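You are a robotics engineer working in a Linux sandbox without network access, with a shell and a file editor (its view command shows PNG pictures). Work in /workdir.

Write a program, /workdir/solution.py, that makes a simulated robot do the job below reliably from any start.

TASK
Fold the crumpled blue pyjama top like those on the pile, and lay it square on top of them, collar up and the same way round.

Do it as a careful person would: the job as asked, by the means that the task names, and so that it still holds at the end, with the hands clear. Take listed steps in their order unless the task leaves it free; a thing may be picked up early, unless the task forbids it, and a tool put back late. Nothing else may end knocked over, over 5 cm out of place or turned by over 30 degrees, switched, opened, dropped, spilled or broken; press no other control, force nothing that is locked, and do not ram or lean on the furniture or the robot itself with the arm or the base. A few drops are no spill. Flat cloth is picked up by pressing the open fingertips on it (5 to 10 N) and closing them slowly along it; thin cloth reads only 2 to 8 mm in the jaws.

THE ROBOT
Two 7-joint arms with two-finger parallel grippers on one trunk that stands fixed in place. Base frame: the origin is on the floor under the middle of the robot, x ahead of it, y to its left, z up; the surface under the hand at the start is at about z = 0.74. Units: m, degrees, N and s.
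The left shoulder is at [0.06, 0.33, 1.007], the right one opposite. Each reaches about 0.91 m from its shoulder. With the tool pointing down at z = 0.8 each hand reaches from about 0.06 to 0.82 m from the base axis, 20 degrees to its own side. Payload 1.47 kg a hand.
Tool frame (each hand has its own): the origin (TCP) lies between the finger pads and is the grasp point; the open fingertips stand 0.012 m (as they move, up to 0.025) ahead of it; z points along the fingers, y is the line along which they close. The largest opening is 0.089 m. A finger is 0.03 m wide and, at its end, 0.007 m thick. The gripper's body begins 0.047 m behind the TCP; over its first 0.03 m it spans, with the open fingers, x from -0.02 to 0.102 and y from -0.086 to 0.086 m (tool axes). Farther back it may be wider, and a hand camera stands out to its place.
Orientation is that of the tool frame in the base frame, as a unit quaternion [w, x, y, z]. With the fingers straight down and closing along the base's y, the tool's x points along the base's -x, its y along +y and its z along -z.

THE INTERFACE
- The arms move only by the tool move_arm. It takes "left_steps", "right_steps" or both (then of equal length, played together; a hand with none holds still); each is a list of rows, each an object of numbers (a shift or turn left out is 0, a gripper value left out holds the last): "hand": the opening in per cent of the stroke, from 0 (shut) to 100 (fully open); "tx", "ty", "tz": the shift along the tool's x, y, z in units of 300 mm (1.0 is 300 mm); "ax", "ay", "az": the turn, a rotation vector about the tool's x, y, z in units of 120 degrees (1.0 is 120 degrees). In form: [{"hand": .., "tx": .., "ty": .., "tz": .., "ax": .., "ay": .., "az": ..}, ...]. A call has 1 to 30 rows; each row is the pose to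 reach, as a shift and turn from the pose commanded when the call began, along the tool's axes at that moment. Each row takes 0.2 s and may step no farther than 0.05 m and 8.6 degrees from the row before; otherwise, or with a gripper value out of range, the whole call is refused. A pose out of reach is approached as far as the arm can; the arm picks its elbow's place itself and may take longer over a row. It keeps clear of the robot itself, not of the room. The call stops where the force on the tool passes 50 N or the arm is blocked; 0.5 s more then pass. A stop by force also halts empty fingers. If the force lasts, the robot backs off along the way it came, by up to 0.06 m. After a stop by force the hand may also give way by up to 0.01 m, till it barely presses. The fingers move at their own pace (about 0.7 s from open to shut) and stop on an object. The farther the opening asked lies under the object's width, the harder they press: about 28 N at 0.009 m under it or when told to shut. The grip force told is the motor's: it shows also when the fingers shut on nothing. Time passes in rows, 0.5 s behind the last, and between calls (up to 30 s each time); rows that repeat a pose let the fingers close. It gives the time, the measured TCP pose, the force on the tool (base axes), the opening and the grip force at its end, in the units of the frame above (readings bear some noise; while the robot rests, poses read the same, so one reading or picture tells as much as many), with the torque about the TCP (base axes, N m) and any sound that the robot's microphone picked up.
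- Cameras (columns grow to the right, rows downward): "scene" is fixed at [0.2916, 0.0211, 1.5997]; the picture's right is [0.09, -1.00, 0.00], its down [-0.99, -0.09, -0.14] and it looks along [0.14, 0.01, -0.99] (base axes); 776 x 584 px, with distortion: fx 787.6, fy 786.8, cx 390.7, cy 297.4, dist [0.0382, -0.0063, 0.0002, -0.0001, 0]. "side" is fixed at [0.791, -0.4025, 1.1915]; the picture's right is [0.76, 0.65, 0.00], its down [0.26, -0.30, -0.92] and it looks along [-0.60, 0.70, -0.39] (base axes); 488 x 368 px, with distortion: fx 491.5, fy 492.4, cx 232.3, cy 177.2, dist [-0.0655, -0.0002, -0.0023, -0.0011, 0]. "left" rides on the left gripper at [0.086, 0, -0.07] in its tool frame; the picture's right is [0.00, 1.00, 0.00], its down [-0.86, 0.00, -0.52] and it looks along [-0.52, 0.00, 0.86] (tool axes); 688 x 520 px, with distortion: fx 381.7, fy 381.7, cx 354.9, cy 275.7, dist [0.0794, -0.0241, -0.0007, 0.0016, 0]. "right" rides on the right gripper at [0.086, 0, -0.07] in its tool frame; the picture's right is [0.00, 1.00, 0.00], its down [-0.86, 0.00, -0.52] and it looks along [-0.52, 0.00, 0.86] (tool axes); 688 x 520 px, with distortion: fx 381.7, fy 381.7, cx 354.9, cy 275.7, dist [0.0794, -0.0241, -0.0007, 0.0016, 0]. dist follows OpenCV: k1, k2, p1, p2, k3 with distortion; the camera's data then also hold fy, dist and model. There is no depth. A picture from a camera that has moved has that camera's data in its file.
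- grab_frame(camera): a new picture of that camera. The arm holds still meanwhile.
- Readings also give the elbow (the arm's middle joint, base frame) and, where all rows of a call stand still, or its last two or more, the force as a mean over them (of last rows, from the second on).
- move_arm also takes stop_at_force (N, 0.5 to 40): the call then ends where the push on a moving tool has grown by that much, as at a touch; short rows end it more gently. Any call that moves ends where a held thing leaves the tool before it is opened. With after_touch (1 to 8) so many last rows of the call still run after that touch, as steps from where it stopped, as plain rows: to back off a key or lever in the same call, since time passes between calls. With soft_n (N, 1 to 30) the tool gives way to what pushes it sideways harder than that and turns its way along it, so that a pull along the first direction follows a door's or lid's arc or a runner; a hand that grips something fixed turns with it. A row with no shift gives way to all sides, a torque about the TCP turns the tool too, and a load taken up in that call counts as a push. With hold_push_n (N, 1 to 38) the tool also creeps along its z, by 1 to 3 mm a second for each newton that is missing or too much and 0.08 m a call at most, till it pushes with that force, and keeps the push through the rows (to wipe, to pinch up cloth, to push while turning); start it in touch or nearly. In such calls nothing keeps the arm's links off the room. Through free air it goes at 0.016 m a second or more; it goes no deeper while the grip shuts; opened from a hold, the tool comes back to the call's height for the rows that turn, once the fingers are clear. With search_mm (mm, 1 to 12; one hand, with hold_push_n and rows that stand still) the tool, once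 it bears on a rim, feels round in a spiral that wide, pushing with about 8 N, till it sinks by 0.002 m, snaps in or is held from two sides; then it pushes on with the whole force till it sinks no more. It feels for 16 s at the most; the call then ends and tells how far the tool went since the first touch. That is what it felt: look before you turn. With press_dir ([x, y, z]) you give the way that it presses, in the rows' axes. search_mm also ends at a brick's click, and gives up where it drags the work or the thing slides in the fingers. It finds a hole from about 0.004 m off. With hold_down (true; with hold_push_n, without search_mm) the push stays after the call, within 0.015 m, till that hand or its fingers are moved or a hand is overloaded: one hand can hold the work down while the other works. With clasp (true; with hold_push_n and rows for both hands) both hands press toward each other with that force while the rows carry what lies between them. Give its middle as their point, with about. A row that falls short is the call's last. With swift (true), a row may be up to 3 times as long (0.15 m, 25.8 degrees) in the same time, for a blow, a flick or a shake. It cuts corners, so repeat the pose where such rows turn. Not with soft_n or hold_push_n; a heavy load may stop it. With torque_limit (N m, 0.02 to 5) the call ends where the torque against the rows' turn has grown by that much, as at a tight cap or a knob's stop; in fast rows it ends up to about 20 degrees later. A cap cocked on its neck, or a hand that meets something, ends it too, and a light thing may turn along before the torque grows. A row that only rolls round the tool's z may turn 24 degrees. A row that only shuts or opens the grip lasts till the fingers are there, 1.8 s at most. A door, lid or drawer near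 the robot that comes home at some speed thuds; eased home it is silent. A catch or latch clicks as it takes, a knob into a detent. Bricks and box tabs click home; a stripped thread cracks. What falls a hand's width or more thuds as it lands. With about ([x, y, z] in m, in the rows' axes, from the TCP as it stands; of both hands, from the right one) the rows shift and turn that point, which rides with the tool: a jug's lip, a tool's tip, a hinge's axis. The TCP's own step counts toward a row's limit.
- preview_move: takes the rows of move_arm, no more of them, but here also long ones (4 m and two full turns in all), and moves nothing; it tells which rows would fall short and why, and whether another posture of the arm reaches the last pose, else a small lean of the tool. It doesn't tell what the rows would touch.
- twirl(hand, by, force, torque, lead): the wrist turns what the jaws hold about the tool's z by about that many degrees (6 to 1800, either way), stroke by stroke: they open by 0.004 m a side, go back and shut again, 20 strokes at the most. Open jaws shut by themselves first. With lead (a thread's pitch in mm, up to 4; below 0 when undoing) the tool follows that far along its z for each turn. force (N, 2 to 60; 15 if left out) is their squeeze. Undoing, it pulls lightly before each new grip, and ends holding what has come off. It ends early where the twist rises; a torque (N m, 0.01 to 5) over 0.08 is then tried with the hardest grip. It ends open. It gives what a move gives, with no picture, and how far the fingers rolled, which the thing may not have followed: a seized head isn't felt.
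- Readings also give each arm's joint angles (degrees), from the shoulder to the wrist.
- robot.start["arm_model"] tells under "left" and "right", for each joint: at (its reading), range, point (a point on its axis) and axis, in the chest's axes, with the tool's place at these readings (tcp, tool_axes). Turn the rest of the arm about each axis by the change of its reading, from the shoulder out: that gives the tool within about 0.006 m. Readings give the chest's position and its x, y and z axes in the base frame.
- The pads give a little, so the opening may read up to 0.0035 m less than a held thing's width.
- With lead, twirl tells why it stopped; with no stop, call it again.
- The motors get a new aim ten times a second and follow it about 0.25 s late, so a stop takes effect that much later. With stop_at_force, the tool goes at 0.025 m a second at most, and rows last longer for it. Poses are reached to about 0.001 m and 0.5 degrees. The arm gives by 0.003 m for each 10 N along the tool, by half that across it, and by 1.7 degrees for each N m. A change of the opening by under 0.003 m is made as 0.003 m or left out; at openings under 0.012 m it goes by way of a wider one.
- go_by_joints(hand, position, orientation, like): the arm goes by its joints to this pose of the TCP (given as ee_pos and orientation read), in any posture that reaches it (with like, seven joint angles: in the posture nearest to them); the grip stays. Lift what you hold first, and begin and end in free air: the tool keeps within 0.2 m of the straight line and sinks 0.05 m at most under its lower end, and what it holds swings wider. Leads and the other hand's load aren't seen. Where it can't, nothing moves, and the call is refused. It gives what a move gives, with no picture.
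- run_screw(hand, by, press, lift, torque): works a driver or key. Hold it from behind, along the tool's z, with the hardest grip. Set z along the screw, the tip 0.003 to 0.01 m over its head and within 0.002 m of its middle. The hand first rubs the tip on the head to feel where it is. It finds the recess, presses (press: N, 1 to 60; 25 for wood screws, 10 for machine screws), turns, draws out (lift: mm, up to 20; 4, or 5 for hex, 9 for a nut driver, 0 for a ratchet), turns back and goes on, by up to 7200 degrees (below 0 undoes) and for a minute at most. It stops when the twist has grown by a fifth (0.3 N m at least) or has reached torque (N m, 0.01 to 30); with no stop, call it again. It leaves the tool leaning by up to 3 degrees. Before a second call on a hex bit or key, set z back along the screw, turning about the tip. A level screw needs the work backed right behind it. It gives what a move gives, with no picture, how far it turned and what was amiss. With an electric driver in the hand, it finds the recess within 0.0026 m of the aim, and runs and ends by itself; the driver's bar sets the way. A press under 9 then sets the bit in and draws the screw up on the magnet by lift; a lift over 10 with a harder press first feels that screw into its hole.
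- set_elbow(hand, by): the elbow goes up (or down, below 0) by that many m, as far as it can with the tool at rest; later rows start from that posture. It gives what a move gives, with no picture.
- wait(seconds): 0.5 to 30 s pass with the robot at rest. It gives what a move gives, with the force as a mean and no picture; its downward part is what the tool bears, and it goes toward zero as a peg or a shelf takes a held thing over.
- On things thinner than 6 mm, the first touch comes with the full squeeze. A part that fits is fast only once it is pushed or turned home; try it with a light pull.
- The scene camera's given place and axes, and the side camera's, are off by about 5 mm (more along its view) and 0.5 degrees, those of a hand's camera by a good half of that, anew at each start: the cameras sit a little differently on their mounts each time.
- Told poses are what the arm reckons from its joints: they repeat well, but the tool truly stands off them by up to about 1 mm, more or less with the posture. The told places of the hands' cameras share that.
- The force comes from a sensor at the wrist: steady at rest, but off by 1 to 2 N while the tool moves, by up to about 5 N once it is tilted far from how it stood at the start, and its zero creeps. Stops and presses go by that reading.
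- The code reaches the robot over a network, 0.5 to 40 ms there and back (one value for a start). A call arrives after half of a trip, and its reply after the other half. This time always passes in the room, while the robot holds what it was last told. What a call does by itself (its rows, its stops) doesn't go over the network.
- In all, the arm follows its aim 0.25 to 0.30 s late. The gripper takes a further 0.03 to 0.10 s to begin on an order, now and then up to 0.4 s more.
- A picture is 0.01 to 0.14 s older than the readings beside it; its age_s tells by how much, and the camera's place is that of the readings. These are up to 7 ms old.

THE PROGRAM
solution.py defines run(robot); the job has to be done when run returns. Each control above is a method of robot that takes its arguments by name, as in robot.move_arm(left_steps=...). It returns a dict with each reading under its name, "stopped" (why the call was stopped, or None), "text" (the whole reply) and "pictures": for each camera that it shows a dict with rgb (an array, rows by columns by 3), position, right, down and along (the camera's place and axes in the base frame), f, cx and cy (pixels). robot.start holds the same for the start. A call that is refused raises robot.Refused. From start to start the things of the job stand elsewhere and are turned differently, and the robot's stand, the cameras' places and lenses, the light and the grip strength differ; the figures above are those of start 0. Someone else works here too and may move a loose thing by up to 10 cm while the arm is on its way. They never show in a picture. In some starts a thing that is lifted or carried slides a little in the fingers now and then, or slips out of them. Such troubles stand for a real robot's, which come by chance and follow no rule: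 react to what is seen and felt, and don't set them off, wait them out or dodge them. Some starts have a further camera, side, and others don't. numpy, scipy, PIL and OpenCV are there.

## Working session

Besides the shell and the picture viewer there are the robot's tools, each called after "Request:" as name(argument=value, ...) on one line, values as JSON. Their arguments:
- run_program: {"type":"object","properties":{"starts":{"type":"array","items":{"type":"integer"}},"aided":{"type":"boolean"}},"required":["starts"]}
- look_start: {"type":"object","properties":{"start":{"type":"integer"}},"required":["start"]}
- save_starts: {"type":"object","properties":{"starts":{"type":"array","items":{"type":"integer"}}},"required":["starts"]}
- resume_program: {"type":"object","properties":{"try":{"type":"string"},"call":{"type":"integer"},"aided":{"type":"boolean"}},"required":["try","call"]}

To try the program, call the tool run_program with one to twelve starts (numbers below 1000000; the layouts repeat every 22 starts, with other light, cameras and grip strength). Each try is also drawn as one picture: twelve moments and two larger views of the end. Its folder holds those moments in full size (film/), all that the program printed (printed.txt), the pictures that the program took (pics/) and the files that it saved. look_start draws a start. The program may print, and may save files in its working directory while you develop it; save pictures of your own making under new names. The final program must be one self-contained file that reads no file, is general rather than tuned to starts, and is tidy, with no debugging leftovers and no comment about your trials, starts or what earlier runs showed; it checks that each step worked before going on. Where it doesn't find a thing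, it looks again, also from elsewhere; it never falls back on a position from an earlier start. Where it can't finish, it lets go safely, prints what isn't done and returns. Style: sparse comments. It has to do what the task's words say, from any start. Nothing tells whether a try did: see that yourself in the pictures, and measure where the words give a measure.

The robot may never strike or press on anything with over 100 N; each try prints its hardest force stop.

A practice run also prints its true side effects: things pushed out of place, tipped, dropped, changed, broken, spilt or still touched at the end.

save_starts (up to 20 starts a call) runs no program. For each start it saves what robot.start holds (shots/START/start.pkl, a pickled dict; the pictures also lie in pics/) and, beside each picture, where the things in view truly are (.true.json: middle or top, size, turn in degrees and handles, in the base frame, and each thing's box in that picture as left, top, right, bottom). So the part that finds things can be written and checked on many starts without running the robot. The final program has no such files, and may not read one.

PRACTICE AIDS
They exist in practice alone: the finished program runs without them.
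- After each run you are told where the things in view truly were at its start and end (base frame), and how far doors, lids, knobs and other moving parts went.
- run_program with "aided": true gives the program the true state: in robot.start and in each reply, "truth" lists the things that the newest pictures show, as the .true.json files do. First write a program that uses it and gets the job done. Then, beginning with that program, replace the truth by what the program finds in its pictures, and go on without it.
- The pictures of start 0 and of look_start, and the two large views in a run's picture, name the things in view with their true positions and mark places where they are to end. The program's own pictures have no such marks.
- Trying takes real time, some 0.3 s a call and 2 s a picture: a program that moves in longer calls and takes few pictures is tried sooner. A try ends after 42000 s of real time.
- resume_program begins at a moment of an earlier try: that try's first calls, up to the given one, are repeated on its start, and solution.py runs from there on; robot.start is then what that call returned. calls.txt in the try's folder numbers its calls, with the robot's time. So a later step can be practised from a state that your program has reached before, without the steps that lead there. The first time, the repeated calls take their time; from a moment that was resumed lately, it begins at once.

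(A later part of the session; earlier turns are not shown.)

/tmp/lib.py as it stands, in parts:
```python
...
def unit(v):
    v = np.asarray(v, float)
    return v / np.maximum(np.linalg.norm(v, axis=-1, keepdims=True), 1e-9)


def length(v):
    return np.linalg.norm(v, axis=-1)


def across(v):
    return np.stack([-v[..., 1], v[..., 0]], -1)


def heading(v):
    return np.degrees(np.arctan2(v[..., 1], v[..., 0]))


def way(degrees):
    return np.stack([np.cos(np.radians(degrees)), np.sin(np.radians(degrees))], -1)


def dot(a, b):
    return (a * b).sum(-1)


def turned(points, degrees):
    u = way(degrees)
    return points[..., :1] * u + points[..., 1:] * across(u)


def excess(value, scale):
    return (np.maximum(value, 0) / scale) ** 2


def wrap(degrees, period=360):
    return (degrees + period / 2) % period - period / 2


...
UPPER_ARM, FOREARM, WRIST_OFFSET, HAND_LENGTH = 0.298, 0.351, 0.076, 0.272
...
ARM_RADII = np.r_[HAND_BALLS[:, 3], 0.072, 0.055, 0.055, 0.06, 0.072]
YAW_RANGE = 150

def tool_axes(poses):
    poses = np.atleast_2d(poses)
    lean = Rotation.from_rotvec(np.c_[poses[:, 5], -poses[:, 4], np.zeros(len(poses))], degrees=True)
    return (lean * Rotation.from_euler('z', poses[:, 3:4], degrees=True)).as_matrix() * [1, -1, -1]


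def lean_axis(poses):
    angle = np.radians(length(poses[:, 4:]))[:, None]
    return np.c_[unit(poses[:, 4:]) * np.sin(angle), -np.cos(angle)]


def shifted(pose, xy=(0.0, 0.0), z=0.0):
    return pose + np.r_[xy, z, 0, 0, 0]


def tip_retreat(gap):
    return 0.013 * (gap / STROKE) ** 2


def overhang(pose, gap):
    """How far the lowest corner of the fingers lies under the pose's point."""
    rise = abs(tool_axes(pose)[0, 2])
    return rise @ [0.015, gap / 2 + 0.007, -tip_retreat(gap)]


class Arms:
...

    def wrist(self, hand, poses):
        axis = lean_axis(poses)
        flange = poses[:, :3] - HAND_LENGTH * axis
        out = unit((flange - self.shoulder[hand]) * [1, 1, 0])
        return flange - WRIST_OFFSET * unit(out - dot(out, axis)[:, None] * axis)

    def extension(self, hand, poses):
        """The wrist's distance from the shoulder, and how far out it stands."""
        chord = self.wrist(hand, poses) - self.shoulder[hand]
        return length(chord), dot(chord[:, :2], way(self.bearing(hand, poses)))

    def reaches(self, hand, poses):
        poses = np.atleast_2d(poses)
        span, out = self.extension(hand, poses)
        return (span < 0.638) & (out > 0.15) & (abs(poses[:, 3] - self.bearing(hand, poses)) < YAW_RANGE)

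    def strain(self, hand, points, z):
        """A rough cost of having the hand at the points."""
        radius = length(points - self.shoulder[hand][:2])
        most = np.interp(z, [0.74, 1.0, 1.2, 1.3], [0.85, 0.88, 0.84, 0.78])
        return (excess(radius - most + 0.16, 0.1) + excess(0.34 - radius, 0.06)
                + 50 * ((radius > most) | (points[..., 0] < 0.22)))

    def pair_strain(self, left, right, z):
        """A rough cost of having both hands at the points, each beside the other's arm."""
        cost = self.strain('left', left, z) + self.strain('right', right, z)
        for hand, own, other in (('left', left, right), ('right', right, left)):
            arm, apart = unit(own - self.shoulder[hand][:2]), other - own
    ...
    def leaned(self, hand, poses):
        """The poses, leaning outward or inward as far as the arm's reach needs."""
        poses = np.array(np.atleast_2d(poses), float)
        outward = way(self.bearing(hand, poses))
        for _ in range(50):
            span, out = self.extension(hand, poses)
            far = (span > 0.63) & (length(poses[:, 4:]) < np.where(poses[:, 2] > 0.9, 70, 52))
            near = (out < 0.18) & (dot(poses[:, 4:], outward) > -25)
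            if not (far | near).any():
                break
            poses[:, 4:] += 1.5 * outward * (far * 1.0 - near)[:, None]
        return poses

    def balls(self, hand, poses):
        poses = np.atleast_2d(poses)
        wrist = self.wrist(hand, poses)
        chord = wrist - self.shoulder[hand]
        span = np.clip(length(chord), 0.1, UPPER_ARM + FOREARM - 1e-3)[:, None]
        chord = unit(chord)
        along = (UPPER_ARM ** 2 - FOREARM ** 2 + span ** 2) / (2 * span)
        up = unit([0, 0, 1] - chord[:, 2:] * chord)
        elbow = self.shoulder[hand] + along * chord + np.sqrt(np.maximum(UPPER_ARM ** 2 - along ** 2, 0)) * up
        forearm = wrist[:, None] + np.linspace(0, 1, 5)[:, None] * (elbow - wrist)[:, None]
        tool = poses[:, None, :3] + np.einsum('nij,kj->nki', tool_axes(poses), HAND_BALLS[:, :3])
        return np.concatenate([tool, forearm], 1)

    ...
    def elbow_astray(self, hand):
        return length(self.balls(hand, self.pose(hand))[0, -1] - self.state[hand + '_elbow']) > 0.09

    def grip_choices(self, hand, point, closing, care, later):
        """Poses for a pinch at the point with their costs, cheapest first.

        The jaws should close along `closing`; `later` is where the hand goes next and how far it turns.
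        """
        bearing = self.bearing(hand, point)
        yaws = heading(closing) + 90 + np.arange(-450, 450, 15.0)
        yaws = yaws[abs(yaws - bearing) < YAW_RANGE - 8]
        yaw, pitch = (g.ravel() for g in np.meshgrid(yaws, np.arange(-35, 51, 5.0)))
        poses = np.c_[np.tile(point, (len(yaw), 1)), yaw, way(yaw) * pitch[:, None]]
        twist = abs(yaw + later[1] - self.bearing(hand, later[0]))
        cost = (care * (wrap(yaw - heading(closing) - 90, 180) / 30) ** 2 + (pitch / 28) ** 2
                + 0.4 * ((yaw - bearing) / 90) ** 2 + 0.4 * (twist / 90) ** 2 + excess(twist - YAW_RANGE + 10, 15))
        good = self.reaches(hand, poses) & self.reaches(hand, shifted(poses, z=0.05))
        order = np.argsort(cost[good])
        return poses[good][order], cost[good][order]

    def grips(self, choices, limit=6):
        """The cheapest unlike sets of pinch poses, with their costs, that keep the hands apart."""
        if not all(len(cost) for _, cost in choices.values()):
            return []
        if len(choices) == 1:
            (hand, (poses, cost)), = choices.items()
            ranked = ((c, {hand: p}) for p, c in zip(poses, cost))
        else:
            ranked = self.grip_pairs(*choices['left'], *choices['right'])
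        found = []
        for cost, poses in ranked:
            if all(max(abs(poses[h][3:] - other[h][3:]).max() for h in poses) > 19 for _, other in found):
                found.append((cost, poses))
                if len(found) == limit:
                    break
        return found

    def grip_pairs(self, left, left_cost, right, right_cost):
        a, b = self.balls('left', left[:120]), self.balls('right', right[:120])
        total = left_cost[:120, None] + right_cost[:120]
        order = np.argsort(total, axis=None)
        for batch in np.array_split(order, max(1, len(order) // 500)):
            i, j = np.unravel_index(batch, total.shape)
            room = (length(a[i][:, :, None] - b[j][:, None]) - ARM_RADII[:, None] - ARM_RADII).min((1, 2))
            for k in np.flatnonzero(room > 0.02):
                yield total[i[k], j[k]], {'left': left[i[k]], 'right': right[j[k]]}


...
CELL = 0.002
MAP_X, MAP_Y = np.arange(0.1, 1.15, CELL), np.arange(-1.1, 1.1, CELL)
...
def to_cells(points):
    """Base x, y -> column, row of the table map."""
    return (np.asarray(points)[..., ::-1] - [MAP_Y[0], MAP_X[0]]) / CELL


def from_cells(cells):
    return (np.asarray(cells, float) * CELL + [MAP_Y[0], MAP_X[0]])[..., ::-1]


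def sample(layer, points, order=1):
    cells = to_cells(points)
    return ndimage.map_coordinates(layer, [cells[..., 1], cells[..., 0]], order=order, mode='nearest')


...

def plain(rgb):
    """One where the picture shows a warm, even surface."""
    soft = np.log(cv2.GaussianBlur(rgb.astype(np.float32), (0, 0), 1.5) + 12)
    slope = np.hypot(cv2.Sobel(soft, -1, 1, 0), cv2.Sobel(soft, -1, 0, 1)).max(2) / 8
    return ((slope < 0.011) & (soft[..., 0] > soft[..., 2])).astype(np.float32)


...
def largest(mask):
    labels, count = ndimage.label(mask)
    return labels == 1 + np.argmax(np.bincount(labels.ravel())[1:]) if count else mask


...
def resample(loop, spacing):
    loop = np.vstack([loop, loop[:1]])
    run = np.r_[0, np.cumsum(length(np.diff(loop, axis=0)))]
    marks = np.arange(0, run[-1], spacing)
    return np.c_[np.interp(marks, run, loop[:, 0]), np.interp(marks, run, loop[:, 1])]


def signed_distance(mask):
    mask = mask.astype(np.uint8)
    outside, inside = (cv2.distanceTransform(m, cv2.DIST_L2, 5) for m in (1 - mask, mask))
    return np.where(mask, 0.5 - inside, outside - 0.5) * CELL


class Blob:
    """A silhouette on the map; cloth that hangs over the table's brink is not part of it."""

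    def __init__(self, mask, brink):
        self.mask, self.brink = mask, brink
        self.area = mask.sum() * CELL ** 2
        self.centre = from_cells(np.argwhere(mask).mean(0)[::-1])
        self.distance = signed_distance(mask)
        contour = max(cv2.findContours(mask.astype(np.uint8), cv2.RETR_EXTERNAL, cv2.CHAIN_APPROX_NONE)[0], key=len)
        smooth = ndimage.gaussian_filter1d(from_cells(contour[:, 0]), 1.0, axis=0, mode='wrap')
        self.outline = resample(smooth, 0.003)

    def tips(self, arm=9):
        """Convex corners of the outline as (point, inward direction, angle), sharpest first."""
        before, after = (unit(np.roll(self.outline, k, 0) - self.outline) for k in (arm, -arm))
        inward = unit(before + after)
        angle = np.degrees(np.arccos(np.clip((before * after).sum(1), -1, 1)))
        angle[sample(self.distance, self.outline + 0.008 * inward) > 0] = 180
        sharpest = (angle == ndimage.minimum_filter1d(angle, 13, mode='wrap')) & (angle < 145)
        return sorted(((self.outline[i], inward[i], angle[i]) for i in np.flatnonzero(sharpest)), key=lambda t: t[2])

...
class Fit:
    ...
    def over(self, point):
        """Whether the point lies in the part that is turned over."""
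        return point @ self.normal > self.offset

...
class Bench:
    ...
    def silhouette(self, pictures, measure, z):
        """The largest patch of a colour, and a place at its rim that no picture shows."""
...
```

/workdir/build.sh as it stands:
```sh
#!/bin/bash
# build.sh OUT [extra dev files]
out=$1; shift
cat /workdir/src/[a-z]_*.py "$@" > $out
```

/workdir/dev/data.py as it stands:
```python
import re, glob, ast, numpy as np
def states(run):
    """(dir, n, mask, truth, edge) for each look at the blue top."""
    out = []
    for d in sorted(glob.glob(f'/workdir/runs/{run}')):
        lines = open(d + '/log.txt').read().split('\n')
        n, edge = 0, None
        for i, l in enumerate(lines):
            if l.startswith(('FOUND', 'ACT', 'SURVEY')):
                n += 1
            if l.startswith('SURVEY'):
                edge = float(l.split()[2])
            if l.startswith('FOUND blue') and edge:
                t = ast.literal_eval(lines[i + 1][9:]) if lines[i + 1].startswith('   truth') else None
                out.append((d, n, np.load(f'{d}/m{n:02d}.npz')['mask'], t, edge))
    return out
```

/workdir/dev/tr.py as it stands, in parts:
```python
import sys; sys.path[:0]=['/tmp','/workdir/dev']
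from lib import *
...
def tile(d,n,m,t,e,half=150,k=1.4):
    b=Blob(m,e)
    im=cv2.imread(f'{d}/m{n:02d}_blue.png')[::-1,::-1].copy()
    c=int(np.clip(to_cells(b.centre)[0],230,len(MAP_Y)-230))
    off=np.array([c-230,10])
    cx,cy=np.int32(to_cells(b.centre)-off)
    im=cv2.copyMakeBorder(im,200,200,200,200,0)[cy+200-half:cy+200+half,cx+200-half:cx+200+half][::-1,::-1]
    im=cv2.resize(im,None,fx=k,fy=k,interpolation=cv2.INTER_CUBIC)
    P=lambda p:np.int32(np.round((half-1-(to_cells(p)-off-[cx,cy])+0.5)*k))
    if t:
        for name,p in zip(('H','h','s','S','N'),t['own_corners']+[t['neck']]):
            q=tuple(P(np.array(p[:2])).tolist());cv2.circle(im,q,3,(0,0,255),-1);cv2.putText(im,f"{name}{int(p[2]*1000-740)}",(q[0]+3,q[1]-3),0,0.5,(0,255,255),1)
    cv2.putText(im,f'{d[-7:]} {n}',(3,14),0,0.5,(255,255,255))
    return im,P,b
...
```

```bash
cd /workdir; cp -r src src_006; python - <<'E'
import re
p='src/b_arms.py'; s=open(p).read()
def rep(a,b):
    global s
    assert a in s, a
    s=s.replace(a,b)
rep('''    rise = abs(tool_axes(pose)[0, 2])
    return rise @ [0.015, gap / 2 + 0.007, -tip_retreat(gap)]
''','''    x, y, z = abs(tool_axes(pose)[0, 2])
    return max(0.008 * x, 0.0155 * x - 0.004 * z) + (gap / 2 + 0.007) * y - tip_retreat(gap) * z
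''')
rep('''    def wrist(self, hand, poses):
        axis = lean_axis(poses)
        flange = poses[:, :3] - HAND_LENGTH * axis
        out = unit((flange - self.shoulder[hand]) * [1, 1, 0])
        return flange - WRIST_OFFSET * unit(out - dot(out, axis)[:, None] * axis)

    def extension(self, hand, poses):
        """The wrist's distance from the shoulder, and how far out it stands."""
        chord = self.wrist(hand, poses) - self.shoulder[hand]
        return length(chord), dot(chord[:, :2], way(self.bearing(hand, poses)))

    def reaches(self, hand, poses):
        poses = np.atleast_2d(poses)
        span, out = self.extension(hand, poses)
        return (span < 0.638) & (out > 0.15) & (abs(poses[:, 3] - self.bearing(hand, poses)) < YAW_RANGE)

    def strain(self, hand, points, z):
        """A rough cost of having the hand at the points."""
        radius = length(points - self.shoulder[hand][:2])
        most = np.interp(z, [0.74, 1.0, 1.2, 1.3], [0.85, 0.88, 0.84, 0.78])
        return (excess(radius - most + 0.16, 0.1) + excess(0.34 - radius, 0.06)
                + 50 * ((radius > most) | (points[..., 0] < 0.22)))

    def pair_strain(self, left, right, z):
        """A rough cost of having both hands at the points, each beside the other's arm."""
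        cost = self.strain('left', left, z) + self.strain('right', right, z)
''','''    def limb(self, hand, poses):
        """The places of wrist and elbow, with the elbow up."""
        axis, shoulder = lean_axis(poses), self.shoulder[hand]
        flange = poses[:, :3] - HAND_LENGTH * axis
        out = unit((flange - shoulder) * [1, 1, 0])
        wrist = flange - WRIST_OFFSET * unit(out - dot(out, axis)[:, None] * axis)
        span = np.clip(length(wrist - shoulder), 0.1, UPPER_ARM + FOREARM - 1e-3)[:, None]
        chord = unit(wrist - shoulder)
        along = (UPPER_ARM ** 2 - FOREARM ** 2 + span ** 2) / (2 * span)
        up = unit([0, 0, 1] - chord[:, 2:] * chord)
        return wrist, shoulder + along * chord + np.sqrt(np.maximum(UPPER_ARM ** 2 - along ** 2, 0)) * up

    def extension(self, hand, poses):
        """The wrist's distance from the shoulder, and a margin (degrees) from being cramped or bent straight."""
        wrist, elbow = self.limb(hand, poses)
        chord = wrist - self.shoulder[hand]
        slopes = [heading(np.c_[-v[:, 2], dot(v[:, :2], unit(chord[:, :2]))]) for v in (wrist - elbow, lean_axis(poses))]
        out = dot(chord[:, :2], way(self.bearing(hand, poses)))
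        return length(chord), np.minimum(slopes[0] - slopes[1] - 18, (out - 0.15) * 200)

    def reaches(self, hand, poses):
        poses = np.atleast_2d(poses)
        span, margin = self.extension(hand, poses)
        return (span < 0.638) & (margin > 0) & (abs(poses[:, 3] - self.bearing(hand, poses)) < YAW_RANGE)

    def strain(self, hand, points, z=None):
        """A rough cost of having the hand at the points; without a height, of pinching there."""
        radius = length(points - self.shoulder[hand][:2])
        most = 0.845 if z is None else np.interp(z, [0.74, 1.0, 1.2, 1.3], [0.86, 0.88, 0.84, 0.78])
        return (excess(radius - most + 0.16, 0.1) + excess(0.33 - radius, 0.05)
                + (z is None) * excess(radius - 0.785, 0.02) + 50 * ((radius > most) | (points[..., 0] < 0.21)))

    def pair_strain(self, left, right, z=None):
        """A rough cost of having both hands at the points, each beside the other's arm."""
        cost = self.strain('left', left, z) + self.strain('right', right, z)
''')
rep('''            span, out = self.extension(hand, poses)
            far = (span > 0.63) & (length(poses[:, 4:]) < np.where(poses[:, 2] > 0.9, 70, 52))
            near = (out < 0.18) & (dot(poses[:, 4:], outward) > -25)
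''','''            span, margin = self.extension(hand, poses)
            lean = dot(poses[:, 4:], outward)
            far = (span > 0.63) & (lean < np.where(poses[:, 2] > 0.9, 70, 52))
            near = (margin < 6) & (span < 0.6) & (lean > -25)
''')
rep("for _ in range(50):","for _ in range(70):")
rep('''        wrist = self.wrist(hand, poses)
        chord = wrist - self.shoulder[hand]
        span = np.clip(length(chord), 0.1, UPPER_ARM + FOREARM - 1e-3)[:, None]
        chord = unit(chord)
        along = (UPPER_ARM ** 2 - FOREARM ** 2 + span ** 2) / (2 * span)
        up = unit([0, 0, 1] - chord[:, 2:] * chord)
        elbow = self.shoulder[hand] + along * chord + np.sqrt(np.maximum(UPPER_ARM ** 2 - along ** 2, 0)) * up
''','''        wrist, elbow = self.limb(hand, poses)
''')
a=s.index('    def grip_choices'); b=s.index('    def grips(')
s=s[:a]+'''    def raise_elbow(self, hand):
        if 35 < abs(self.state[hand + '_joint angles'][2]) < 145 or self.elbow_astray(hand):
            try:
                self.state = self.robot.set_elbow(hand=hand, by=0.15)
            except self.robot.Refused:
                pass

    def grip_choices(self, hand, spot, z, goal, turn=0.0):
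        """Poses for a pinch at the spot with their costs, cheapest first; the hand goes on to the goal, turning."""
        bearing = self.bearing(hand, spot.point)
        yaws = heading(spot.closing) + 90 + np.arange(-450, 450, 15.0)
        yaw, pitch, roll = (g.ravel() for g in np.meshgrid(
            yaws[abs(yaws - bearing) < YAW_RANGE - 4], np.arange(-25, 41, 5.0), np.unique([0, spot.roll / 2, spot.roll])))
        jaws = across(way(yaw))
        lean = way(yaw) * pitch[:, None] + jaws * (roll * (jaws @ spot.inward))[:, None]
        poses = np.c_[np.tile([*spot.point, z], (len(yaw), 1)), yaw, lean]
        twist = abs(yaw + turn - self.bearing(hand, goal))
        cost = (spot.care * (wrap(yaw - heading(spot.closing) - 90, 180) / 30) ** 2 + ((spot.roll - roll) / 20) ** 2
                + (pitch / 28) ** 2 + excess(abs(pitch) - 25, 6)
                + 0.3 * ((yaw - bearing) / 90) ** 2 + 0.3 * (twist / 90) ** 2 + excess(twist - YAW_RANGE + 8, 12))
        good = self.reaches(hand, poses) & self.reaches(hand, shifted(poses, z=0.05))
        order = np.argsort(cost[good])
        return poses[good][order], cost[good][order]

'''+s[b:]
rep('''        a, b = self.balls('left', left[:120]), self.balls('right', right[:120])
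        total = left_cost[:120, None] + right_cost[:120]
''','''        a, b = self.balls('left', left[:160]), self.balls('right', right[:160])
        total = left_cost[:160, None] + right_cost[:160]
''')
rep("YAW_RANGE = 150","YAW_RANGE = 155")
open(p,'w').write(s)

p='src/c_sight.py'; s=open(p).read()
rep('''def plain(rgb):''','''def yellowness(rgb):
    r, g, b = cv2.split(cv2.GaussianBlur(rgb.astype(np.float32), (0, 0), 0.8))
    return np.clip(0.5 + (np.minimum(r, 1.2 * g) - b - 12) / (b + r + 14) * 4, 0, 1)


def plain(rgb):''')
rep('''    def __init__(self, mask, brink):
        self.mask, self.brink = mask, brink
''','''    def __init__(self, mask, brink):
        self.mask, self.brink = mask, brink
        self.motif = None
''')
rep('''    def tips(self, arm=9):''','''    def note_motif(self, yellow):
        """Keep the place of the motif that is printed on the front, if it shows."""
        patch = largest(yellow & (self.distance < -0.005))
        if patch.sum() * CELL ** 2 > 1.5e-4:
            self.motif = from_cells(np.argwhere(patch).mean(0)[::-1])

    def tips(self, arm=9):''')
open(p,'w').write(s)
E
cat > src/d_shirt.py <<'E'

# ---------------------------------------------------------------- the top's pattern

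HALF_PATTERN = np.array([[0, -0.208], [0.155, -0.208], [0.157, 0.046], [0.196, 0.038], [0.241, 0.113],
                         [0.19, 0.148], [0.14, 0.175], [0.05, 0.215], [0, 0.205]])
PATTERN = np.vstack([HALF_PATTERN, HALF_PATTERN[-2:0:-1] * [-1, 1]])
PATTERN_RIM = resample(PATTERN, 0.025)
FINE_RIM = resample(PATTERN, 0.008)
HEM_LINE, COLLAR_LINE = HALF_PATTERN[:, 1].min(), HALF_PATTERN[:, 1].max()
MOTIF = np.array([0.0, 0.085])
CORNERS = {(name, side): (HALF_PATTERN[corner] * [side, 1], unit(np.multiply(inward, [side, 1])))
           for side in (1, -1) for name, corner, inward in (('hem', 1, (-1, 1)), ('cuff', 4, (-1, -0.15)))}
UNFOLDED = 1.0


def pattern_layer():
    mask = np.zeros((501, 501), np.uint8)
    cv2.fillPoly(mask, [np.int32(np.round((PATTERN / CELL + 250) * 16))], 1, shift=4)
    return signed_distance(mask)


PATTERN_DISTANCE = pattern_layer()


def pattern_distance(points):
    cells = points / CELL + 250
    return ndimage.map_coordinates(PATTERN_DISTANCE, [cells[..., 1], cells[..., 0]], order=1, mode='nearest')


def mirrored(points, normal, offset):
    return points - 2 * (dot(points, normal) - offset)[..., None] * normal


def folded(points, normal, offset):
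    return points - 2 * np.maximum(dot(points, normal) - offset, 0)[..., None] * normal


def loss(errors):
    return np.log1p((errors / 0.008) ** 2).mean(-1)


def best_guess(misfits, guesses):
    """Robust least squares from several guesses at once."""
    steps = np.array([0.002, 0.002, 0.6, 0.6, 0.002])
    for _ in range(20):
        errors = misfits(guesses)
        slopes = np.stack([misfits(guesses + s) - errors for s in np.diag(steps)], -1)
        weighted = (slopes / (1 + (errors[..., None] / 0.008) ** 2)).transpose(0, 2, 1)
        change = np.linalg.solve(weighted @ slopes + 1e-6 * np.eye(5), weighted @ errors[..., None])
        guesses = guesses - change[..., 0] * steps
    errors = misfits(guesses)
    best = np.argmin(loss(errors))
    return guesses[best], errors[best]


def rim_misfits(guesses, blob, rim):
    """For rows of x, y, turn, heading and offset of a crease: how far the rim lies outside the silhouette."""
    rim = guesses[:, None, :2] + turned(folded(rim, way(guesses[:, 3:4]), guesses[:, 4:5]), guesses[:, 2:3])
    hanging = np.maximum(blob.brink + 0.006 - rim[..., 0], 0)
    rim[..., 0] += hanging
    outside = sample(blob.distance, rim)
    free = np.where(guesses[:, 4:5] == UNFOLDED, 0.09, 0.03)
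    return np.where(hanging > 0, np.maximum(outside, 0), outside) + 0.25 * np.maximum(hanging - free, 0)


def misfits(guesses, blob, outline):
    """How far the pattern lies outside the silhouette, and the outline off the pattern's."""
    normal, offset = way(guesses[:, 3:4]), guesses[:, 4:5]
    points = turned(outline - guesses[:, None, :2], -guesses[:, 2:3])
    layers = np.minimum(pattern_distance(points), pattern_distance(mirrored(points, normal, offset)))
    apart = np.maximum(layers, dot(points, normal) - offset)
    return np.c_[np.maximum(rim_misfits(guesses, blob, PATTERN_RIM), 0),
                 np.where(outline[:, 0] < blob.brink + 0.008, np.maximum(apart, 0), apart)]


class Fit:
    """The pattern, flat or folded once, laid over a silhouette."""

    def __init__(self, blob, guess, errors):
        self.blob, self.guess = blob, guess
        self.centre, self.turn, self.normal, self.offset = guess[:2], guess[2], way(guess[3]), guess[4]
        self.error, self.worst = loss(errors), abs(errors).max()

    @classmethod
    def search(cls, blob, guesses):
        outline, guesses = resample(blob.outline, 0.018), np.array(guesses, float)
        guesses = guesses[np.argsort(loss(misfits(guesses, blob, outline[::2])))[:40]]
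        return cls(blob, *best_guess(lambda g: misfits(g, blob, outline), guesses))

    @classmethod
    def flat(cls, blob):
        return cls.search(blob, [[*blob.centre, turn, 0, UNFOLDED] for turn in range(0, 360, 15)])

    @classmethod
    def creased(cls, blob):
        grid = np.stack(np.meshgrid(*[np.arange(-0.25, 0.25, 0.015)] * 2), -1).reshape(-1, 2)
        cloth = grid[pattern_distance(grid) < 0]
        guesses = []
        for crease, offset in itertools.product(range(-90, 270, 15), np.arange(0, 0.2, 0.03)):
            normal = way(crease)
            points = folded(cloth, normal, offset)
            twice = pattern_distance(mirrored(cloth, normal, offset)) < 0
            middle = np.average(points, 0, 1 / (1 + twice))
            guesses += [[*(blob.centre - turned(middle, turn)), turn, crease, offset] for turn in range(0, 360, 15)]
        return cls.search(blob, guesses)

    def followed(self, blob, rim):
        """The flat fit, moved so that these points of its own lie on a new silhouette's outline."""
        return Fit(blob, *best_guess(lambda g: rim_misfits(g, blob, rim), self.guess[None]))

    def place(self, points):
        return self.centre + turned(folded(np.asarray(points, float), self.normal, self.offset), self.turn)

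    def own(self, points):
        return turned(points - self.centre, -self.turn)

    def missing(self, points):
        return rim_misfits(self.guess[None], self.blob, np.atleast_2d(points))[0]

    def crease_distance(self, point):
        """How far the point lies in the part that is turned over."""
        return point @ self.normal - self.offset

    def doubled(self, point):
        return pattern_distance(mirrored(point, self.normal, self.offset)[None])[0] < 0.015

    def front_chance(self):
        """The chance that the part which isn't turned over lies front up."""
        shows = 1.0 if self.blob.motif is not None else 0.3 if self.doubled(MOTIF) else 0.0
        return 0.5 - (shows - 0.5) * np.clip(self.crease_distance(MOTIF) / 0.025, -1, 1)

    def agrees(self):
        return self.blob.motif is None or length(self.blob.motif - self.place(MOTIF)) < 0.06
E
./build.sh /tmp/lib.py; cat > dev/t_fit2.py <<'E'
import sys; sys.path[:0]=['/tmp','/workdir/dev']
from lib import *
from data import states
from tr import tile,out
ims=[]
for d,n,m,t,e in states(sys.argv[1]):
    b=Blob(m,e)
    if b.area<float(sys.argv[2]) or b.area>float(sys.argv[3]): continue
    im0=cv2.imread(f'{d}/m{n:02d}_blue.png')[::-1,::-1,::-1]
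    c=int(np.clip(to_cells(b.centre)[0],230,len(MAP_Y)-230))
    y=np.zeros(m.shape,bool); y[10:450,c-230:c+230]=yellowness(np.ascontiguousarray(im0))>0.5
    b.note_motif(y)
    f=Fit.flat(b); g=Fit.creased(b)
    use=f if b.area>0.112 else g
    im,P,_=tile(d,n,m,t,e,k=1.1)
    cv2.polylines(im,[P(use.place(FINE_RIM))],True,(0,255,255),1)
    if b.motif is not None: cv2.circle(im,tuple(P(b.motif).tolist()),8,(0,255,0),1)
    core=f.missing(FINE_RIM[abs(FINE_RIM[:,0])<0.09]); 
    cv2.putText(im,f'A{b.area:.3f} f{f.error:.2f} c{g.error:.2f} w{use.worst*1000:.0f}',(3,305),0,0.5,(255,255,255))
    cv2.putText(im,f'core{core.max()*1000:.0f} p{use.front_chance():.1f} ok{int(use.agrees())} '+(' '.join(f'{f.missing(c[0])[0]*1000:.0f}' for c in CORNERS.values()) if use is f else ''),(3,323),0,0.5,(255,255,255))
    if b.motif is not None and use is f: print(f.own(b.motif).round(3))
    ims.append(im)
print(len(ims)); out(ims,6)
E
python dev/t_fit2.py '006_*' 0.112 1
```

```text
[-0.008  0.076]
8
```

View /workdir/view/a.png

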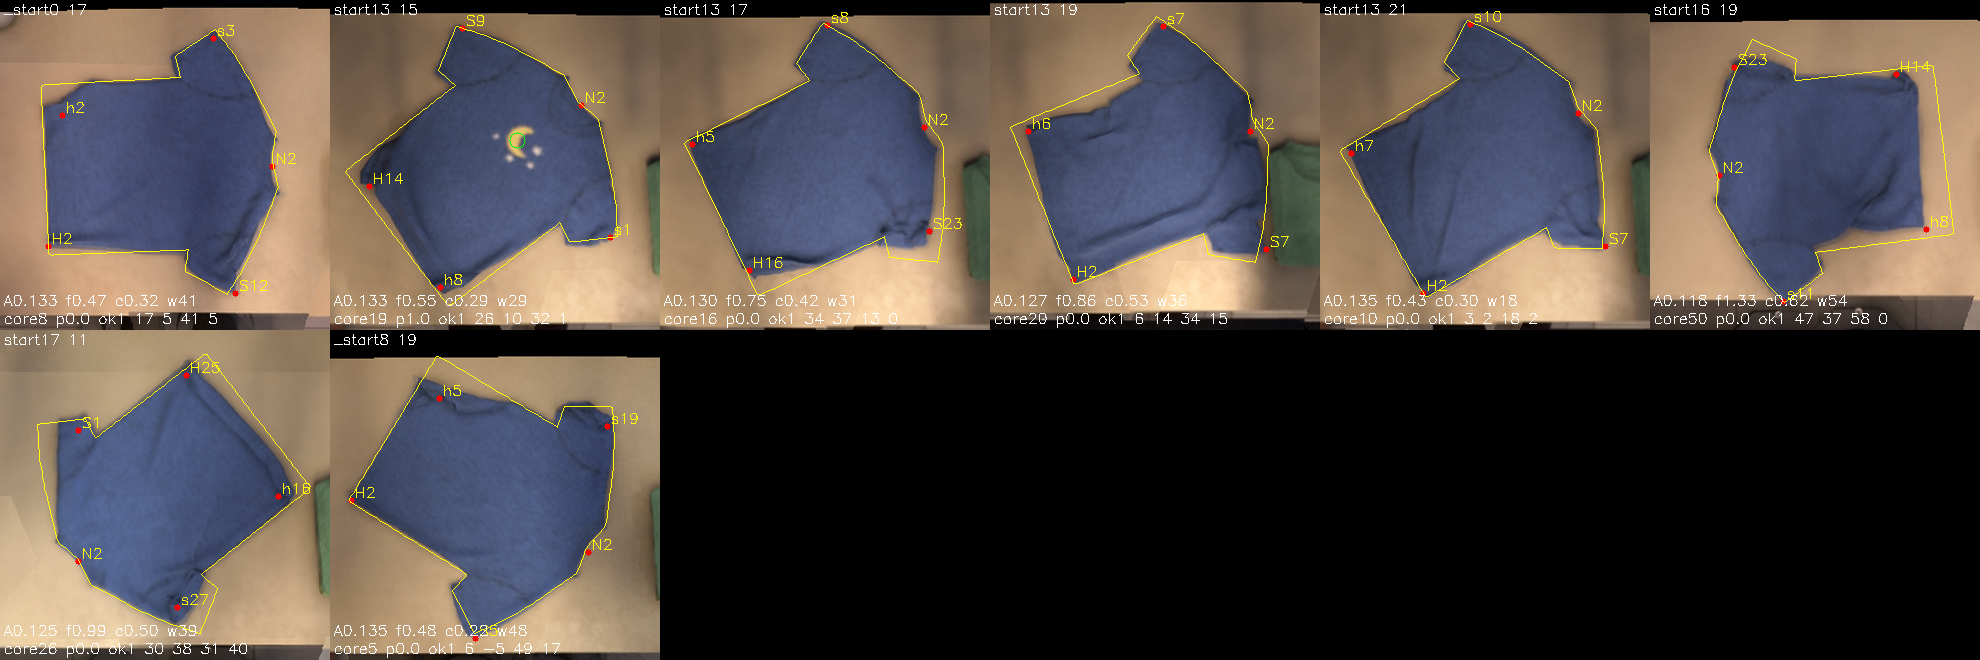

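```bash
cd /workdir; sed -i 's/MOTIF = np.array(\[0.0, 0.085\])/MOTIF = np.array([0.0, 0.078])/' src/d_shirt.py; ./build.sh /tmp/lib.py; python dev/t_fit2.py '006_*' 0.066 0.112
```

```text
16
```

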